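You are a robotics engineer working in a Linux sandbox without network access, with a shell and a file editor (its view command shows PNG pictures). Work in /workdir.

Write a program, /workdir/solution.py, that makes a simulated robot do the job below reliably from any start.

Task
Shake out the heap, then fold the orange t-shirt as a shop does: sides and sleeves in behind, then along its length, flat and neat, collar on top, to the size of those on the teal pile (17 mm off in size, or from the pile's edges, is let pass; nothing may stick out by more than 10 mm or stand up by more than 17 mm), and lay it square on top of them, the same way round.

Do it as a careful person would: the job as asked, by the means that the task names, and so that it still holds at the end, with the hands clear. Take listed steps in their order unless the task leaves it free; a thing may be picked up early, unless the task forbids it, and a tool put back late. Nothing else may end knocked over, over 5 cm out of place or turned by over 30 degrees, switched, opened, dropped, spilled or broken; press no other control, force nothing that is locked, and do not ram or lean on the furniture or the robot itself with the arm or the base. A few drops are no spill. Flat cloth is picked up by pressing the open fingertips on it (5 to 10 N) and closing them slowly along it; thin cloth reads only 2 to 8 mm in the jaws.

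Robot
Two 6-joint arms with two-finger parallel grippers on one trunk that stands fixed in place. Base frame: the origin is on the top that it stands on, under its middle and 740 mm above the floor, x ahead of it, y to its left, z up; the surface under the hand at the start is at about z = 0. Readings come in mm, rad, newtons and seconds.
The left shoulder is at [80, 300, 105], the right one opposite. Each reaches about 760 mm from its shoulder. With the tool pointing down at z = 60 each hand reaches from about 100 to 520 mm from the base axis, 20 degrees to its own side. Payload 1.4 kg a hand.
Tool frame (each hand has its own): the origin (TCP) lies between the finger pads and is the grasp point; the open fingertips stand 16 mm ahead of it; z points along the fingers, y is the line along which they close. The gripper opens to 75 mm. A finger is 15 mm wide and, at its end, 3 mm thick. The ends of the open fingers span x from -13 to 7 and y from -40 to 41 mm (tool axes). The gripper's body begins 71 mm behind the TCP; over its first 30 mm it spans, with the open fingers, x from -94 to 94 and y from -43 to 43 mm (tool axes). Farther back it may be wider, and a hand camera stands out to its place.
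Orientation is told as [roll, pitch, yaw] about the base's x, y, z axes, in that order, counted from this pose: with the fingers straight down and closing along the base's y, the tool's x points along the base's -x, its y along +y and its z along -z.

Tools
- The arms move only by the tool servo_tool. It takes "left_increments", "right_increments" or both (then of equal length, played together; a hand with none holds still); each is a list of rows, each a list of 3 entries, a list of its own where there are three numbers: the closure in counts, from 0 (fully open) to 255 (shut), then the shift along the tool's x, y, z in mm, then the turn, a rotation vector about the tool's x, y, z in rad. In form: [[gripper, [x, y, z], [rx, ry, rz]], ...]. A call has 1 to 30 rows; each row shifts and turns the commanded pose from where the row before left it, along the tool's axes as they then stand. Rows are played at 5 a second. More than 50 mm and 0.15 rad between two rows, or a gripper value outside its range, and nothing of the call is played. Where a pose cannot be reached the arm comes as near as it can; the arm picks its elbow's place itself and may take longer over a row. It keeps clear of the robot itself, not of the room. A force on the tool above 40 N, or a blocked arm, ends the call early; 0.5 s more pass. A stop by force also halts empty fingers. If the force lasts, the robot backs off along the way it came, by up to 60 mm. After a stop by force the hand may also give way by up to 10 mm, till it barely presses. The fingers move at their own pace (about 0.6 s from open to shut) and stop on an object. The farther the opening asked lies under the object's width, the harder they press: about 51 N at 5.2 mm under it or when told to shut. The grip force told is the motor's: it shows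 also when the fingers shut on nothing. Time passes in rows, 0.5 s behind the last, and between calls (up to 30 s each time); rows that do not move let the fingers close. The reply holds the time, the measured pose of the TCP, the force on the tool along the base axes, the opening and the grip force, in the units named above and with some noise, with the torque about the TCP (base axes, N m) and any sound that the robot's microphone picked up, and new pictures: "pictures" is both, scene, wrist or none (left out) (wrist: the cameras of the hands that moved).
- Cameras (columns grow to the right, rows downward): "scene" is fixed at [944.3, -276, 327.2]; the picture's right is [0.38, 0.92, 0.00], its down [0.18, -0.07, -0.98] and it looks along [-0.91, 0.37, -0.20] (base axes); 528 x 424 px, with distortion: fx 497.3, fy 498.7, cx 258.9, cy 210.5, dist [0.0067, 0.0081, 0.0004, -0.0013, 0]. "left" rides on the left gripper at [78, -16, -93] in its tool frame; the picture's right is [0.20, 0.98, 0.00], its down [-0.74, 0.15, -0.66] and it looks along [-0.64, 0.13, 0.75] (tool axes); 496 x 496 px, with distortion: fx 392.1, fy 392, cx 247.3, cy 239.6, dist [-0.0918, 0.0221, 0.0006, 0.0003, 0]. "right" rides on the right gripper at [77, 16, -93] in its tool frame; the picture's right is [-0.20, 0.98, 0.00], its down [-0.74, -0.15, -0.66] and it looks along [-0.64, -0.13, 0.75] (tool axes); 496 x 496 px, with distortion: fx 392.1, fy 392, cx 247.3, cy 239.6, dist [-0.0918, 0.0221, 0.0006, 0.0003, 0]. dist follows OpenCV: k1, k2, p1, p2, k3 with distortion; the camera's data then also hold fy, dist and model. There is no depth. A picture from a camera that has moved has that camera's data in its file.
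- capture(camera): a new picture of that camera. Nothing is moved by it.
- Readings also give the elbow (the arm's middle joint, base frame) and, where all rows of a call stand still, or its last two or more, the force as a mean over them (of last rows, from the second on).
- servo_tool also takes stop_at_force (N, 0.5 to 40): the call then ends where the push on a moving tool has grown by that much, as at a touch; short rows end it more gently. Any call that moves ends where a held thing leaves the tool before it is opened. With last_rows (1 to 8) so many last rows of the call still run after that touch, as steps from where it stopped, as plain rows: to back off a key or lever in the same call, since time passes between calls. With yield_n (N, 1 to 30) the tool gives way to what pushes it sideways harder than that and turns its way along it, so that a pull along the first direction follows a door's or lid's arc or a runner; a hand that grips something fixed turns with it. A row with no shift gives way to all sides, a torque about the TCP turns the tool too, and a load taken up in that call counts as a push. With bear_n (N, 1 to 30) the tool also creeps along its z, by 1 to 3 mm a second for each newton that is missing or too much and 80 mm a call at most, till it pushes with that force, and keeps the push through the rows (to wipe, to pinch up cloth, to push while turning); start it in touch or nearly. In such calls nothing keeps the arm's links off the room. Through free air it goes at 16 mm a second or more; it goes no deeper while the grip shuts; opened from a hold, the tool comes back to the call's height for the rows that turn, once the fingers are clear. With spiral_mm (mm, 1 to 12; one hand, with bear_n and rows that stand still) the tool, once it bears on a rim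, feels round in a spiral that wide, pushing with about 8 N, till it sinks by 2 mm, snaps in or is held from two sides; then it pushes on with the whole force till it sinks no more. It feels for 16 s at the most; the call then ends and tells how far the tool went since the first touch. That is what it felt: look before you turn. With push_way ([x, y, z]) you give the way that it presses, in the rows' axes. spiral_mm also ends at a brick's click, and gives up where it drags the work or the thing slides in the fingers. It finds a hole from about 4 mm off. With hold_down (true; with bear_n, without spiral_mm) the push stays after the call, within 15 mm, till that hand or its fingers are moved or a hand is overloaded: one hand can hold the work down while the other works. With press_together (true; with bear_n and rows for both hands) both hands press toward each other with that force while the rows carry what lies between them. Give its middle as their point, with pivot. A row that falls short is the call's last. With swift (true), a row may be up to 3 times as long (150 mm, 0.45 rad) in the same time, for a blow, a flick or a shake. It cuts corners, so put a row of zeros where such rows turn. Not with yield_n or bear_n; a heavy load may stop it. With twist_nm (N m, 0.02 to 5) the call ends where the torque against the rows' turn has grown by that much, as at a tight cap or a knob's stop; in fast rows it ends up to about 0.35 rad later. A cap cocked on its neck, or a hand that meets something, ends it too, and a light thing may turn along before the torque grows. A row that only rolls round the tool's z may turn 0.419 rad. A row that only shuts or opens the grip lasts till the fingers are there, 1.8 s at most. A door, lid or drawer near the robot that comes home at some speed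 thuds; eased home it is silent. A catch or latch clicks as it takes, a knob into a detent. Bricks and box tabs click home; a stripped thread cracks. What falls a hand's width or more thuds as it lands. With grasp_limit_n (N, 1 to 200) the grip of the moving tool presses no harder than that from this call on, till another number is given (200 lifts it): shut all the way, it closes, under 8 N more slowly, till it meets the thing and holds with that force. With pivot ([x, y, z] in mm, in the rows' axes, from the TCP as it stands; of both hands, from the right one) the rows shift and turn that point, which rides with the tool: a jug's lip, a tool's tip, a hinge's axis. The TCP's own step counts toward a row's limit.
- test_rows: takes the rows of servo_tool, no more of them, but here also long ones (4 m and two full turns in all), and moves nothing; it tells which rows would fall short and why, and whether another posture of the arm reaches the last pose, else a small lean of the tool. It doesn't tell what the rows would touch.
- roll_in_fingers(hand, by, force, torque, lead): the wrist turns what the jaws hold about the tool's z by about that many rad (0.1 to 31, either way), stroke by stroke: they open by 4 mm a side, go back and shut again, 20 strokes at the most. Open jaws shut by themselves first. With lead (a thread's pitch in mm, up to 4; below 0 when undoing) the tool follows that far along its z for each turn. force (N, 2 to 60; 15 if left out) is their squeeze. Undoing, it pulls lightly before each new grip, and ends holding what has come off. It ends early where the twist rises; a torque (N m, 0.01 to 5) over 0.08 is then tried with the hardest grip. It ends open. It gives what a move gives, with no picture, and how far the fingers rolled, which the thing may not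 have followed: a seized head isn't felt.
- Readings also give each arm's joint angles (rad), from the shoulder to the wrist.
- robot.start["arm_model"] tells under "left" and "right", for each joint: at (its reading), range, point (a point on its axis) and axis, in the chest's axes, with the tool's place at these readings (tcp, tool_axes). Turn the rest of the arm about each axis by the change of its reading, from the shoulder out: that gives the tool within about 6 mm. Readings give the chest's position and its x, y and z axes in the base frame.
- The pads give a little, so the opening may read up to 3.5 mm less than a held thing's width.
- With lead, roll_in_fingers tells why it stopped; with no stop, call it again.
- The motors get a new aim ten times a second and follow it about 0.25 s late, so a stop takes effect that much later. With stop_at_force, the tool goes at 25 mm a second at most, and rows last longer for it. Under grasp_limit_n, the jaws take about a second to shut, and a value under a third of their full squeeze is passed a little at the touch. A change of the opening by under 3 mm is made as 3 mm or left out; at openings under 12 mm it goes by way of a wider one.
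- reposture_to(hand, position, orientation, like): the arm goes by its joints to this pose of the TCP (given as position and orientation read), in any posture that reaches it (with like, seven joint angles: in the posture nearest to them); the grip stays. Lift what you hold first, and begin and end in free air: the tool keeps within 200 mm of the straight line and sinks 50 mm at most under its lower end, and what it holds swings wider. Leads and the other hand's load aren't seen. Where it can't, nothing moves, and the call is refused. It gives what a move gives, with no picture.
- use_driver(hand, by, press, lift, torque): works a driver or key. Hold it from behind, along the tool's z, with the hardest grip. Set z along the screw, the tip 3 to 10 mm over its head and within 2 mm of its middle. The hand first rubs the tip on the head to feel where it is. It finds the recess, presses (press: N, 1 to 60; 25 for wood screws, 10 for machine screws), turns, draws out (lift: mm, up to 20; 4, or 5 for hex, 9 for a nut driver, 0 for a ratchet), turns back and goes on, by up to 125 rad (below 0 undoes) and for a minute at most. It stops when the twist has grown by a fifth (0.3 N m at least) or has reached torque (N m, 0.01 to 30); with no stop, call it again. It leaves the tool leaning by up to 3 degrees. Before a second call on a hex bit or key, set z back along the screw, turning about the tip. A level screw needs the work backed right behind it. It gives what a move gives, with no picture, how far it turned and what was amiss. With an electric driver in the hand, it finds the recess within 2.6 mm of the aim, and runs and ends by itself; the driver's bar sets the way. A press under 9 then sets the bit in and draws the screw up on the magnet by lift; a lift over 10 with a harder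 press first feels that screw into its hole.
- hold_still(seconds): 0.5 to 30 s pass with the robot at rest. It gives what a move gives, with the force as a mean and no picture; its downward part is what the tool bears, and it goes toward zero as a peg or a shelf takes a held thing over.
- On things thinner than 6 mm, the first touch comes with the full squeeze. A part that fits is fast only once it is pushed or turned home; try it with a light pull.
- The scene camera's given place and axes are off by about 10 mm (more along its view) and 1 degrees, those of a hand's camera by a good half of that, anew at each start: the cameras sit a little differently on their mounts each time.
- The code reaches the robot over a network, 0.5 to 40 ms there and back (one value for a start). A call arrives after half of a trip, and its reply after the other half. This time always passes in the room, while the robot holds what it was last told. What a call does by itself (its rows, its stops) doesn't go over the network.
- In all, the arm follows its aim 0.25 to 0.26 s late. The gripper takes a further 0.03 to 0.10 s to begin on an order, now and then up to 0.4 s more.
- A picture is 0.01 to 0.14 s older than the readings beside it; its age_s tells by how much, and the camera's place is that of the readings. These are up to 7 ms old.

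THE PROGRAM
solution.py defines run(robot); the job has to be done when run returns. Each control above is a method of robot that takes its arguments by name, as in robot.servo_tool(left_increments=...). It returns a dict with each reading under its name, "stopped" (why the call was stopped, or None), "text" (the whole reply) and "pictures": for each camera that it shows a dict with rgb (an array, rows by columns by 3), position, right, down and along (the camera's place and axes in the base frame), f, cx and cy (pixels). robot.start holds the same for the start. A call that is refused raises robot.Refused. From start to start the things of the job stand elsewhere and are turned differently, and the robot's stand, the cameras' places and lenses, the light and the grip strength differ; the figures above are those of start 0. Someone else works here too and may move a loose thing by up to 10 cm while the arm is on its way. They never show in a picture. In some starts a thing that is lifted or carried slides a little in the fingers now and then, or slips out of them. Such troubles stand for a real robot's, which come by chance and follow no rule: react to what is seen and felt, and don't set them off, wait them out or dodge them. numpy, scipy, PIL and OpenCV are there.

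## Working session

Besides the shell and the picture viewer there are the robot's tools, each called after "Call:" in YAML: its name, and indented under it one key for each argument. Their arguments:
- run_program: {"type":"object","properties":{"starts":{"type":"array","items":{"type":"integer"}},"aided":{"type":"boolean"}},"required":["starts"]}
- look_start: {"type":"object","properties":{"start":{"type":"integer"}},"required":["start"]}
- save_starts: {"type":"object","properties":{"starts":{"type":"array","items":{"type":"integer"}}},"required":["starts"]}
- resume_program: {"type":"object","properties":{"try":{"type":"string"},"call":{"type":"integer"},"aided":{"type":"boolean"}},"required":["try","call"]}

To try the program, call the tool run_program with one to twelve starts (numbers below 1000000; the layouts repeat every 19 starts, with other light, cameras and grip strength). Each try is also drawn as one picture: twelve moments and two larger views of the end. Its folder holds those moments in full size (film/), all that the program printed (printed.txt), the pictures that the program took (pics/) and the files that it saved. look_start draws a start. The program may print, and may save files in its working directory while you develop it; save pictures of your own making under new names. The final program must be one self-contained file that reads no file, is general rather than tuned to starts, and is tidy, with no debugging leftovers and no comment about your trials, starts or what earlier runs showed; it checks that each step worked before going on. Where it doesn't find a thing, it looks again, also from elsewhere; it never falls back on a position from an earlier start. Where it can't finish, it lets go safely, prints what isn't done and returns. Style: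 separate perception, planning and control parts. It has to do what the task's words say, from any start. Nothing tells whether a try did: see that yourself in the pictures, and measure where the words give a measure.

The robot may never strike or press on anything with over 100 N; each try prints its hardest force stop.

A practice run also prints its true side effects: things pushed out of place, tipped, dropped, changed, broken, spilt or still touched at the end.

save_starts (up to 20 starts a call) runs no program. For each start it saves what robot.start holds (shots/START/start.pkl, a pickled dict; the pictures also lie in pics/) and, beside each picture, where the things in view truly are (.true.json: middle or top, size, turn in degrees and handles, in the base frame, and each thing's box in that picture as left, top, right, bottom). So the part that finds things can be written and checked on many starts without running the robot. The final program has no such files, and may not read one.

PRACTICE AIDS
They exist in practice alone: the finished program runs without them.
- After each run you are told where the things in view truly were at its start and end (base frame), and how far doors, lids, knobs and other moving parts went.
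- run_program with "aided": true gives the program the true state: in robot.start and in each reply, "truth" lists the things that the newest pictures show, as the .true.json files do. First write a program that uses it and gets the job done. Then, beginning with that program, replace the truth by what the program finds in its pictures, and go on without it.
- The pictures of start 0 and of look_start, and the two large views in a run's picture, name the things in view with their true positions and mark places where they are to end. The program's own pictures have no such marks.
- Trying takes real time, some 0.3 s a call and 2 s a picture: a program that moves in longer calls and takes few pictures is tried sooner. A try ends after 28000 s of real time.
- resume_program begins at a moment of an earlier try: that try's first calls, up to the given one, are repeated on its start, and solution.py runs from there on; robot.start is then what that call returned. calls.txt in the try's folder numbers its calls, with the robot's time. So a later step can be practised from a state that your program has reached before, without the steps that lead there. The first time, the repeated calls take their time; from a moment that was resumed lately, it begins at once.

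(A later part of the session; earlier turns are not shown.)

```bash
cd /workdir && ls && wc -l src/*.py solution.py && cat dev/mk.sh && cat dev/e25.py
```

```text
__pycache__
all_scene.png
cache
dev
pics
runs
shots
solution.py
src
src_030
start0
tmp.png
tmp1.png
   180 src/a_head.py
   187 src/b2_plan.py
   218 src/b3_moves.py
    98 src/b4_room.py
   356 src/b_percept.py
   220 src/c_control.py
   155 src/e_skills.py
   272 src/f_job.py
   132 src/x_dev.py
  1821 solution.py
  3639 total
#!/bin/bash
cd /workdir; F="src/a_head.py src/b_percept.py src/b2_plan.py src/b3_moves.py src/b4_room.py src/c_control.py src/e_skills.py src/f_job.py"
if [ $# -gt 0 ]; then cat $F src/x_dev.py "$@" > solution.py; else cat $F > solution.py; fi; python3 -m py_compile solution.py; date
PICS |= {'lay_on_pile'}
HOOKS[4] = lambda job: side_views(job.packet, 0, 's_packet')
HOOKS[7] = lambda job: side_views(job.pile, 42, 's_final')
```

```bash
cd /workdir && cat src/a_head.py src/b_percept.py
```

```text
"""Fold the orange t-shirt as a shop does and lay it on the teal pile."""
import itertools
from dataclasses import dataclass, replace

import cv2
import numpy as np
from scipy.spatial.transform import Rotation

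HANDS = ("left", "right")
UP = np.array([0.0, 0.0, 1.0])
TOOL_DOWN = np.diag([-1.0, 1.0, -1.0])
TIP = np.array([0.0, 0.0, 16.0])        # the point between the fingertips, tool axes
FULL_OPEN = 75.0


class Trouble(Exception):
    """A step that could not be done."""


# ---------------------------------------------------------------- geometry

def cross(a, b):
    return np.stack([a[..., 1] * b[..., 2] - a[..., 2] * b[..., 1],
                     a[..., 2] * b[..., 0] - a[..., 0] * b[..., 2],
                     a[..., 0] * b[..., 1] - a[..., 1] * b[..., 0]], -1)


def turn(vector):
    """Rotation matrix of a rotation vector."""
    return cv2.Rodrigues(np.asarray(vector, float))[0]


def turn_between(first, second):
    """Rotation vector, in the outer frame, that takes one orientation to another."""
    return Rotation.from_matrix(second @ first.T).as_rotvec()


def unit(vector):
    return np.asarray(vector, float) / np.linalg.norm(vector)


def heading(angle):
    return np.array([np.cos(angle), np.sin(angle)])


def bearing(vector):
    return float(np.arctan2(vector[1], vector[0]))


def wrap(angle):
    return (angle + np.pi) % (2 * np.pi) - np.pi


def lifted(point, z):
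    return np.array([point[0], point[1], z], float)


@dataclass
class Frame:
    """A frame on the table. For a shirt, u runs from the collar to the hem and v across."""
    origin: np.ndarray
    angle: float

    @property
    def axes(self):
        return np.array([heading(self.angle), heading(self.angle + np.pi / 2)])

    def world(self, uv):
        return np.asarray(uv, float) @ self.axes + self.origin

    def local(self, xy):
        return (np.asarray(xy, float)[..., :2] - self.origin) @ self.axes.T

    def at(self, uv, angle=0.0):
        """The frame that lies at this place of this one, turned by an angle."""
        return Frame(self.world(uv), self.angle + angle)

    def toward(self, other, steps):
        """Even steps from this frame to another, both included."""
        ends = (np.r_[frame.origin, frame.angle] for frame in (self, other))
        return [Frame(row[:2], row[2]) for row in np.linspace(*ends, steps + 1)]


@dataclass
class Piece:
    """Folded cloth: a rectangle about the origin of its frame, with the collar toward -u."""
    frame: Frame
    length: float
    width: float

    @property
    def outline(self):
        return np.array([[1, 1], [-1, 1], [-1, -1], [1, -1]]) * [self.length, self.width] / 2

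    @property
    def collar(self):
        return self.frame.at([-self.length / 2, 0])


def nearest_edge(points, polygon):
    """For each point: distance outside the nearest edge's line, its normal, and the plain distance."""
    along = np.roll(polygon, -1, 0) - polygon
    offset = points[:, None] - polygon
    share = np.clip((offset * along).sum(2) / (along * along).sum(1), 0, 1)
    offset = offset - share[..., None] * along
    distance = np.linalg.norm(offset, axis=2)
    row, edge = np.arange(len(points)), distance.argmin(1)
    normal = np.c_[along[edge, 1], -along[edge, 0]]
    normal /= np.linalg.norm(normal, axis=1)[:, None]
    return (offset[row, edge] * normal).sum(1), normal, distance[row, edge]


class Arm:
    """Kinematics of one arm, as its motors read it and as it truly stands.

    The errors are: joint offsets (6), the camera's shift and turn on its mount (6),
    the foot's shift (3) and tilt (2), and the gains of the first four joints (4).
    """
    JOINTS = [0, 1, 3, 4, 5, 6]
    SPREAD = np.r_[0.015, 0.015, 0.02, 0.05, 0.04, 0.06, 4, 4, 7, [0.012] * 3, [25] * 3, [0.005] * 2, [0.005] * 4]
    FLEX = np.array([0, 0.0010, 0.0025, 0.0035, 0.005, 0.007])     # rad for each N m of weight
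    MASSES = np.array([1.2, 1.0, 1.3])
    STIFFNESS = np.array([80.0, 80, 80, 10, 10, 10])               # N m for each rad

    def __init__(self, model, chest):
        self.home = np.array(model["at"])[self.JOINTS]
        self.limits = np.array(model["range"])[self.JOINTS]
        self.limits[1, 0] = -0.7            # the elbow stays off what is behind the robot
        self.points = np.array(model["point"])[self.JOINTS] + chest
        self.axes = np.array([unit(model["axis"][j]) for j in self.JOINTS])
        self.tcp = np.array(model["tcp"]) + chest
        self.tool = Rotation.from_matrix(np.array(model["tool_axes"]).T).as_matrix()
        self.foot = self.points[0, :2]
        self.errors = np.zeros(len(self.SPREAD))

    def chain(self, q):
        """TCP, tool axes, joint points and joint axes by the motors' readings."""
        rotation, shift, points, axes = np.eye(3), np.zeros(3), [], []
        for point, axis, angle in zip(self.points, self.axes, q - self.home):
            points.append(rotation @ point + shift)
            axes.append(rotation @ axis)
            rotation = rotation @ turn(axis * angle)
            shift = points[-1] - rotation @ point
        return rotation @ self.tcp + shift, rotation @ self.tool, np.array(points), np.array(axes)

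    def posture(self, q, chain=None):
        """All that the errors' effect depends on at these readings."""
        tcp, _, points, axes = chain or self.chain(q)
        centres = np.array([points[1] + points[2], points[2] + points[3], points[4] + tcp]) / 2
        borne = np.arange(6)[:, None] <= np.array([1, 2, 5])
        lever = (cross(centres - points[:, None], -0.0098 * UP) * axes[:, None]).sum(2)
        return q, points, axes, (lever * borne) @ self.MASSES

    def correction(self, posture, errors=None):
        """Rotation and shift that take the hand from where it is read to where it is."""
        errors = self.errors if errors is None else errors
        q, points, axes, torque = posture
        slip = errors[:6] + self.FLEX * torque + np.r_[errors[17:21], 0, 0] * (q - self.home)
        rotation = turn([errors[15], errors[16], 0])
        shift = points[0] - rotation @ points[0] + errors[12:15]
        for point, axis, angle in zip(points, axes, slip):
            fixed = rotation @ point + shift
            rotation = rotation @ turn(axis * angle)
            shift = fixed - rotation @ point
        return rotation, shift

    def true_pose(self, q):
        """Where the fingertips are, and the tool's axes."""
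        tcp, tool, _, _ = chain = self.chain(q)
        rotation, shift = self.correction(self.posture(q, chain))
        return rotation @ (tcp + tool @ TIP) + shift, rotation @ tool

    def pressing(self, q, newtons):
        """Readings to ask for so that the soft joints, held at q, push the fingertips down with this force."""
        tcp, tool, points, axes = self.chain(q)
        return q + cross(axes, tcp + tool @ TIP - points) @ (-newtons * UP) / 1000 / self.STIFFNESS

    def seed(self, tip, roll):
        """Readings from which the solver finds the usual posture for this place."""
        return np.array([bearing(tip[:2] - self.foot) * self.axes[0, 2], 0.3, 1.7, 0.9, 1.57, np.clip(roll, -3, 3)])
# ---------------------------------------------------------------- perception

# Half of the garment's pattern in its own frame, from the hem's corner to the back of the neck.
PATTERN = np.array([[434.5, 166.5], [168, 166.5], [186, 204], [97, 261], [84, 252],
                    [33, 162], [-5, 67.5], [-16.5, 54.5], [-5.5, 33]])
FOLDED_HALF = np.vstack([[[434.5, 90], [4, 90]], PATTERN[-3:]])
CLOTH_Z, PILE_TOP = 3.0, 42.0
SEEN_TIPS = np.array([[3.5, -40.5, 18.0], [3.5, 40.5, 18.0]])    # the open tips' corners, tool axes
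HIDDEN, TABLE, ORANGE, TEAL = range(4)


def shirt_outline(folded=()):
    """The shirt's outline with these of its sides (1 toward +v, -1 toward -v) folded in."""
    plus, minus = (FOLDED_HALF if side in folded else PATTERN for side in (1, -1))
    return np.vstack([plus, [[0, 0]], minus[::-1] * [1, -1]])


OUTLINE = shirt_outline()


def grown(mask, pixels):
    return cv2.dilate(mask.astype(np.uint8), np.ones((2 * pixels + 1,) * 2, np.uint8)) > 0


def cleaned(mask, pixels):
    return cv2.morphologyEx(mask.astype(np.uint8), cv2.MORPH_OPEN, np.ones((pixels, pixels), np.uint8)) > 0


def largest_patch(mask):
    """The largest patch of a mask, its holes filled."""
    contours, _ = cv2.findContours(np.uint8(cleaned(mask, 3)), cv2.RETR_EXTERNAL, cv2.CHAIN_APPROX_NONE)
    patch = np.zeros(mask.shape, np.uint8)
    if contours:
        cv2.drawContours(patch, [max(contours, key=cv2.contourArea)], -1, 1, -1)
    return patch > 0


def classify(rgb):
    """Label each pixel by its colour; the robot's dark parts hide what lies behind them."""
    image = cv2.GaussianBlur(rgb.astype(np.float32), (0, 0), 0.8)
    red, green, blue = np.moveaxis(image, 2, 0)
    total = image.sum(2) + 15
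    orange = cleaned(((red - blue) / total > 0.24) & (red > 55), 3)
    teal = cleaned((np.minimum(green, blue + 6) - red) / total > 0.12, 3)
    dark = cleaned((image.max(2) < 75) & ~orange & ~teal, 5)
    labels = np.full(red.shape, TABLE, np.uint8)
    labels[dark] = HIDDEN
    labels[teal] = TEAL
    labels[orange] = ORANGE
    return labels


class View:
    """One picture, and the way between its pixels and the room."""

    def __init__(self, picture, arm=None, q=None):
        self.rgb, self.arm = picture["rgb"], arm
        self.lens = np.array([[picture["f"], 0, picture["cx"]], [0, picture["fy"], picture["cy"]], [0, 0, 1]])
        self.distortion = np.array(picture["dist"], float)
        axes = np.c_[picture["right"], picture["down"], picture["along"]]
        self.given = np.array(picture["position"], float), Rotation.from_matrix(axes).as_matrix()
        self.posture = arm.posture(q) if arm else None
        self.labels = classify(self.rgb)

    def on_mount(self, errors):
        place, axes = self.given
        return place + axes @ errors[6:9], axes @ turn(errors[9:12])

    def camera(self, errors=None):
        """The camera's place and axes, with the arm's errors taken out."""
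        if self.arm is None:
            return self.given
        errors = self.arm.errors if errors is None else errors
        rotation, shift = self.arm.correction(self.posture, errors)
        place, axes = self.on_mount(errors)
        return rotation @ place + shift, rotation @ axes

    def rays(self, pixels):
        flat = cv2.undistortPoints(np.float64(pixels).reshape(-1, 1, 2), self.lens, self.distortion)
        return np.c_[flat.reshape(-1, 2), np.ones(len(pixels))]

    def ground(self, pixels, z):
        place, axes = self.camera()
        rays = self.rays(pixels) @ axes.T
        return place[:2] + rays[:, :2] * (z - place[2]) / np.minimum(rays[:, 2:], -0.02)

    def pixels(self, points):
        """Where points of the room show; those out of the lens's field fall far outside."""
        place, axes = self.camera()
        local = (points - place) @ axes
        flat = local[..., :2] / np.maximum(local[..., 2:], 1.0)
        square = np.minimum((flat * flat).sum(-1, keepdims=True), 1.5)
        flat = flat * (1 + self.distortion[0] * square + self.distortion[1] * square * square)
        flat[local[..., 2] < 1] = -9
        return np.float32(np.clip(flat, -9, 9) * self.lens[[0, 1], [0, 1]] + self.lens[:2, 2])

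    def sample(self, image, points, smooth=False):
        return cv2.remap(image, self.pixels(points), None, cv2.INTER_LINEAR if smooth else cv2.INTER_NEAREST)

    def hide_links(self, joints, radius=60.0):
        """Blank what a chain of links may cover, but for cloth that plainly shows there."""
        place, axes = self.camera()
        points = np.vstack([np.linspace(a, b, 12) for a, b in zip(joints, joints[1:])])
        cover = np.zeros_like(self.labels)
        for pixel, depth in zip(self.pixels(points), (points - place) @ axes[:, 2]):
            if depth > 40:
                cv2.circle(cover, (int(pixel[0]), int(pixel[1])), int(self.lens[0, 0] * radius / depth), 1, -1)
        self.labels[(cover > 0) & (self.labels == TABLE)] = HIDDEN

    def outline(self, label, step=4, beside=(TABLE,)):
        """Pixels on the edge of a thing, where only the given things lie beside it."""
        unsure = grown(~np.isin(self.labels, (label, *beside)), 6)
        unsure[:3] = unsure[-3:] = unsure[:, :3] = unsure[:, -3:] = True
        contours, _ = cv2.findContours(np.uint8(self.labels == label), cv2.RETR_EXTERNAL, cv2.CHAIN_APPROX_NONE)
        pixels = np.vstack([np.zeros((0, 2), int)] + [c[::step, 0] for c in contours if cv2.contourArea(c) > 600])
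        return pixels[~unsure[pixels[:, 1], pixels[:, 0]]]


def find_fingers(views):
    """The open gripper's mask in a hand's pictures: it is dark in all of them. Also its two tips."""
    bright = np.percentile([cv2.GaussianBlur(v.rgb, (0, 0), 1).max(2) for v in views], 85, axis=0)
    count, parts, stats, _ = cv2.connectedComponentsWithStats(np.uint8(bright < 0.6 * np.median(bright[:130])))
    low = stats[:, cv2.CC_STAT_TOP] + stats[:, cv2.CC_STAT_HEIGHT] > 0.85 * len(bright)
    mask = np.isin(parts, [k for k in range(1, count) if low[k] and stats[k, cv2.CC_STAT_AREA] > 3000])
    tips = []
    for first, last in ((60, 250), (280, 440)):
        rows, columns = np.nonzero(mask[:, first:last])
        if len(rows) == 0:
            return mask, None
        tips.append([first + columns[rows <= rows.min() + 3].mean(), rows.min()])
    return mask, np.array(tips)


class TopView:
    """The table seen from above, put together from several views for a plane at height z."""

    def __init__(self, views, frame, u_range, v_range, z, cell=2.0):
        self.frame, self.cell = frame, cell
        self.u, self.v = np.arange(*u_range, cell), np.arange(*v_range, cell)
        self.uv = np.stack(np.meshgrid(self.u, self.v, indexing="ij"), -1)
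        points = np.dstack([frame.world(self.uv), np.full(self.uv.shape[:2], z)])
        votes = np.zeros((4, *self.uv.shape[:2]))
        colour = np.zeros(points.shape)
        for view in views:
            labels = view.sample(view.labels, points)
            ray = points - view.camera()[0]
            weight = (labels != HIDDEN) * (ray[..., 2] ** 2 / (ray * ray).sum(2)) ** 8
            colour += weight[..., None] * view.sample(view.rgb, points, smooth=True)
            for label in (TABLE, ORANGE, TEAL):
                votes[label] += weight * (labels == label)
        self.labels = votes.argmax(0)
        self.rgb = np.uint8(colour / np.maximum(votes.sum(0), 1e-30)[..., None])

    def blob(self, label):
        return largest_patch(self.labels == label)


def footprint(views, frame, label, heights, reach=(200, 180), cell=1.5):
    """The points of the frame that a thing covers: at one of these heights, no view sees past it there."""
    uv = np.stack(np.meshgrid(*(np.arange(-half, half, cell) for half in reach), indexing="ij"), -1)
    covered = np.zeros(uv.shape[:2], bool)
    for z in heights:
        points = np.dstack([frame.world(uv), np.full(covered.shape, z)])
        labels = np.array([view.sample(view.labels, points) for view in views])
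        covered |= (labels == label).any(0) & ((labels == label) | (labels == HIDDEN)).all(0)
    return uv[largest_patch(covered)]


def whole_table(views, z):
    return TopView(views, Frame(np.zeros(2), 0.0), (-50, 900), (-850, 850), z, cell=5.0)


def match_outline(top, outline, angles):
    """The frame in which an outline best covers the orange; the share of the orange that agrees, and of the outline."""
    blob = top.blob(ORANGE)
    if blob.sum() * top.cell ** 2 < 10000:
        return None, 0.0, 0.0
    score = np.float32(blob) - np.float32((top.labels != HIDDEN) & ~blob)
    half = int(330 / top.cell)
    score = np.pad(score, half)
    middle, best = (outline.min(0) + outline.max(0)) / 2, (-np.inf, None, 0)
    for angle in angles:
        shape, turned = np.zeros((2 * half + 1,) * 2, np.float32), Frame(np.zeros(2), angle)
        corners = turned.world(outline - middle) / top.cell + half
        cv2.fillPoly(shape, [np.int32(np.round(corners[:, ::-1]))], 1.0)
        _, value, _, (column, row) = cv2.minMaxLoc(cv2.matchTemplate(score, shape, cv2.TM_CCORR))
        if value > best[0]:
            best = value, Frame(top.frame.world(top.uv[row, column]) - turned.world(middle), angle), shape.sum()
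    return best[1], best[0] / blob.sum(), best[0] / best[2]


def slopes(function, values, indices=None):
    """Jacobian by small steps."""
    base = function(values)
    result = np.zeros((len(base), len(values)))
    for k in range(len(values)) if indices is None else indices:
        result[:, k] = (function(values + 1e-5 * (np.arange(len(values)) == k)) - base) / 1e-5
    return base, result


def calibrate(arms, views, tips, shirt):
    """Fit both arms' errors and the shirt's frame so that all views show the flat shirt's pattern.

    The fingertips in the pictures tie each camera to its hand, and the hands are true at their
    start pose. Returns the shirt's frame and the median misfit in mm.
    """
    size = len(Arm.SPREAD)
    spread = np.r_[Arm.SPREAD, Arm.SPREAD, 100, 100, 1]
    state = np.r_[arms["left"].errors, arms["right"].errors, shirt.origin, shirt.angle]
    span = {hand: slice(k * size, (k + 1) * size) for k, hand in enumerate(HANDS)}
    edges = [(hand, view, view.outline(ORANGE)) for hand in HANDS for view in views if view.arm is arms[hand]]
    edges = [(hand, view, view.rays(pixels)) for hand, view, pixels in edges if len(pixels) > 10]
    misfit = [np.array([np.inf])]
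    for round_ in range(14 if edges else 0):
        normal, gradient = np.diag(spread ** -2.0), np.r_[state[:-3], 0, 0, 0] / spread ** 2
        shirt, misfit = Frame(state[-3:-1], state[-1]), []

        def add(hand, residual, by_errors, weight=1.0, by_shirt=0.0):
            jacobian = np.zeros((len(residual), len(state)))
            jacobian[:, span[hand]], jacobian[:, -3:] = by_errors, by_shirt
            normal[:] += (jacobian.T * weight) @ jacobian
            gradient[:] += jacobian.T @ (weight * residual)

        for hand, view, rays in edges:
            place, axes = view.camera(state[span[hand]])

            def twist(errors):
                moved, turned = view.camera(errors)
                return np.r_[(turned @ axes.T)[[2, 0, 1], [1, 2, 0]], moved]

            rays = rays @ axes.T
            depth = (CLOTH_Z - place[2]) / np.minimum(rays[:, 2], -0.05)
            reach = rays * depth[:, None]
            uv = shirt.local(reach + place)
            residual, outward, distance = nearest_edge(uv, OUTLINE)
            across = outward @ shirt.axes
            pull = np.c_[across, -(across * rays[:, :2]).sum(1) / np.minimum(rays[:, 2], -0.05)]
            noise = np.hypot(0.7, depth / view.lens[0, 0] * np.linalg.norm(pull, axis=1))
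            weight = min(1, 25 / len(rays)) / (noise ** 2 + (distance / max(1.5, 20 * 0.6 ** round_)) ** 2)
            add(hand, residual, np.c_[cross(reach, pull), pull] @ slopes(twist, state[span[hand]])[1], weight,
                np.c_[-across, outward[:, 0] * uv[:, 1] - outward[:, 1] * uv[:, 0]])
            misfit.append(distance)
        for hand, arm in arms.items():
            view = next(v for v in views if v.arm is arm)
            tcp, tool, _, _ = arm.chain(view.posture[0])

            def tip_misfit(errors):
                place, axes = view.on_mount(errors)
                local = (SEEN_TIPS @ tool.T + tcp - place) @ axes
                return (local / local[:, 2:] - view.rays(tips[hand]))[:, :2].ravel() * view.lens[0, 0] / 2

            def start_misfit(errors):
                rotation, shift = arm.correction(arm.posture(arm.home), errors)
                return (rotation @ arm.tcp + shift - arm.tcp) / 2

            add(hand, *slopes(start_misfit, state[span[hand]]))
            if tips[hand] is not None:
                add(hand, *slopes(tip_misfit, state[span[hand]], range(6, 12)))
        state = state - np.linalg.solve(normal, gradient)
    for hand in HANDS:
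        arms[hand].errors = state[span[hand]]
    return Frame(state[-3:-1], state[-1]), float(np.median(np.concatenate(misfit)))


def find_part(views, frame, anchor, radius, search, swing, z=CLOTH_Z, cell=2.0):
    """The frame in which the pattern round the anchor fits what shows near there, and the share that agrees."""
    around = Frame(frame.world(anchor), frame.angle)
    half, wide = int(radius / cell), int(search / cell)
    span = (-(half + wide) * cell, (half + wide + 0.5) * cell)
    top = TopView(views, around, span, span, z, cell)
    seen = np.float32(top.labels == ORANGE) - np.float32(np.isin(top.labels, (TABLE, TEAL)))
    offsets = top.uv[wide:-wide, wide:-wide]
    away = np.linalg.norm(top.uv[half:-half, half:-half], axis=2) / search
    best = -np.inf, frame, 0.0
    for angle in np.linspace(-swing, swing, 2 * int(swing / 0.04) + 1):
        corners = Frame(np.zeros(2), angle).world(OUTLINE - anchor) / cell + half
        inside = np.zeros(offsets.shape[:2], np.uint8)
        cv2.fillPoly(inside, [np.int32(np.round(corners[:, ::-1] * 16))], 1, shift=4)
        depth = cell * (cv2.distanceTransform(inside, cv2.DIST_L2, 3) + cv2.distanceTransform(1 - inside, cv2.DIST_L2, 3))
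        shape = np.float32((2.0 * inside - 1) * np.exp(-depth / 12) * (np.linalg.norm(offsets, axis=2) < radius))
        agree = cv2.matchTemplate(seen, shape, cv2.TM_CCORR)
        known = cv2.matchTemplate(np.abs(seen), np.abs(shape), cv2.TM_CCORR)
        score = (agree / np.abs(shape).sum() - 4 * (known - agree) / np.abs(shape).sum()
                 - 0.04 * away ** 2 - 0.02 * (angle / swing) ** 2)
        row, column = np.unravel_index(score.argmax(), score.shape)
        if score[row, column] > best[0]:
            turned = Frame(np.zeros(2), frame.angle + angle)
            place = around.world(top.uv[row + half, column + half]) - turned.world(anchor)
            best = score[row, column], Frame(place, turned.angle), agree[row, column] / np.abs(shape).sum()
    return best[1:]


def edge_points(views, z, label=ORANGE):
    """Where a thing's outline lies in the room, if it is at height z."""
    outlines = [(view, view.outline(label, 3)) for view in views]
    return np.vstack([np.zeros((0, 2))] + [view.ground(pixels, z) for view, pixels in outlines if len(pixels)])


def refit(views, frame, folded=()):
    """Fit the shirt's frame closely to the parts of its outline that are not folded."""
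    points = edge_points(views, CLOTH_Z)
    for scale in (20, 12, 8, 5, 3, 2, 2):
        uv = frame.local(points)
        residual, outward, distance = nearest_edge(uv, OUTLINE)
        weight = ((np.abs(uv[:, 1]) < 58) | ~np.isin(np.sign(uv[:, 1]), folded)) / (1 + (distance / scale) ** 2) ** 2
        slope = np.c_[outward, outward[:, 1] * uv[:, 0] - outward[:, 0] * uv[:, 1]]
        step = np.linalg.solve((slope.T * weight) @ slope + np.diag([1, 1, 1e4]), slope.T @ (weight * residual))
        frame = frame.at(step[:2], step[2])
    return frame


def cloth_points(views, frame, z):
    """The points about a frame that the orange cloth covers, if its edges are at height z."""
    top = TopView(views, frame, (-300, 520), (-300, 300), z)
    return frame.world(top.uv[top.blob(ORANGE)])


def side_edges(points, frame, stations):
    """How far the points reach toward -v and +v at each of these values of u."""
    uv = frame.local(points)
    cuts = [uv[np.abs(uv[:, 0] - u) < 5, 1] for u in stations]
    return np.array([[cut.min(), cut.max()] if len(cut) else [0.0, 0.0] for cut in cuts])


def fit_piece(points, angle):
    """The rectangle, at about this angle, whose sides follow those of the points and whose ends bound them."""
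    frame = Frame(points.mean(0), angle)
    for _ in range(3):
        first, last = np.percentile(frame.local(points)[:, 0], [0.1, 99.5])
        stations = first + (last - first) * np.linspace(0.14, 0.88, 15)
        edges = side_edges(points, frame, stations)
        slope, offset = np.polyfit(stations - (first + last) / 2, edges.mean(1), 1)
        frame = frame.at([(first + last) / 2, offset], np.arctan(slope))
    return Piece(frame, last - first, float(np.median(edges[:, 1] - edges[:, 0])))


def rough_pile(views):
    """Where the teal pile about lies, with its long axis; which end has the collars is left open."""
    top = whole_table(views, PILE_TOP - 10)
    points = np.float32(top.uv[top.blob(TEAL)])
    if len(points) * top.cell ** 2 < 10000:
        return None
    centre, size, degrees = cv2.minAreaRect(points)
    return Frame(np.array(centre), np.radians(degrees + 90 * (size[1] > size[0])))


def fit_pile(views, frame):
    """The pile's top shirt, from views over its corners. Its collar end is hollow between the neck's points."""
    points = frame.world(footprint(views, frame, TEAL, np.arange(PILE_TOP - 14, PILE_TOP, 4)))
    if len(points) < 5000:
        return None
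    pile = min((fit_piece(points, frame.angle + angle) for angle in (0, np.pi / 2)), key=lambda piece: piece.width)
    uv = pile.frame.local(points)
    middle, flanks = uv[np.abs(uv[:, 1]) < 20, 0], uv[np.abs(np.abs(uv[:, 1]) - 52) < 12, 0]
    collar_ahead = flanks.max() - middle.max() > middle.min() - flanks.min()
    return replace(pile, frame=Frame(pile.frame.origin, wrap(pile.frame.angle + np.pi * collar_ahead)))
```

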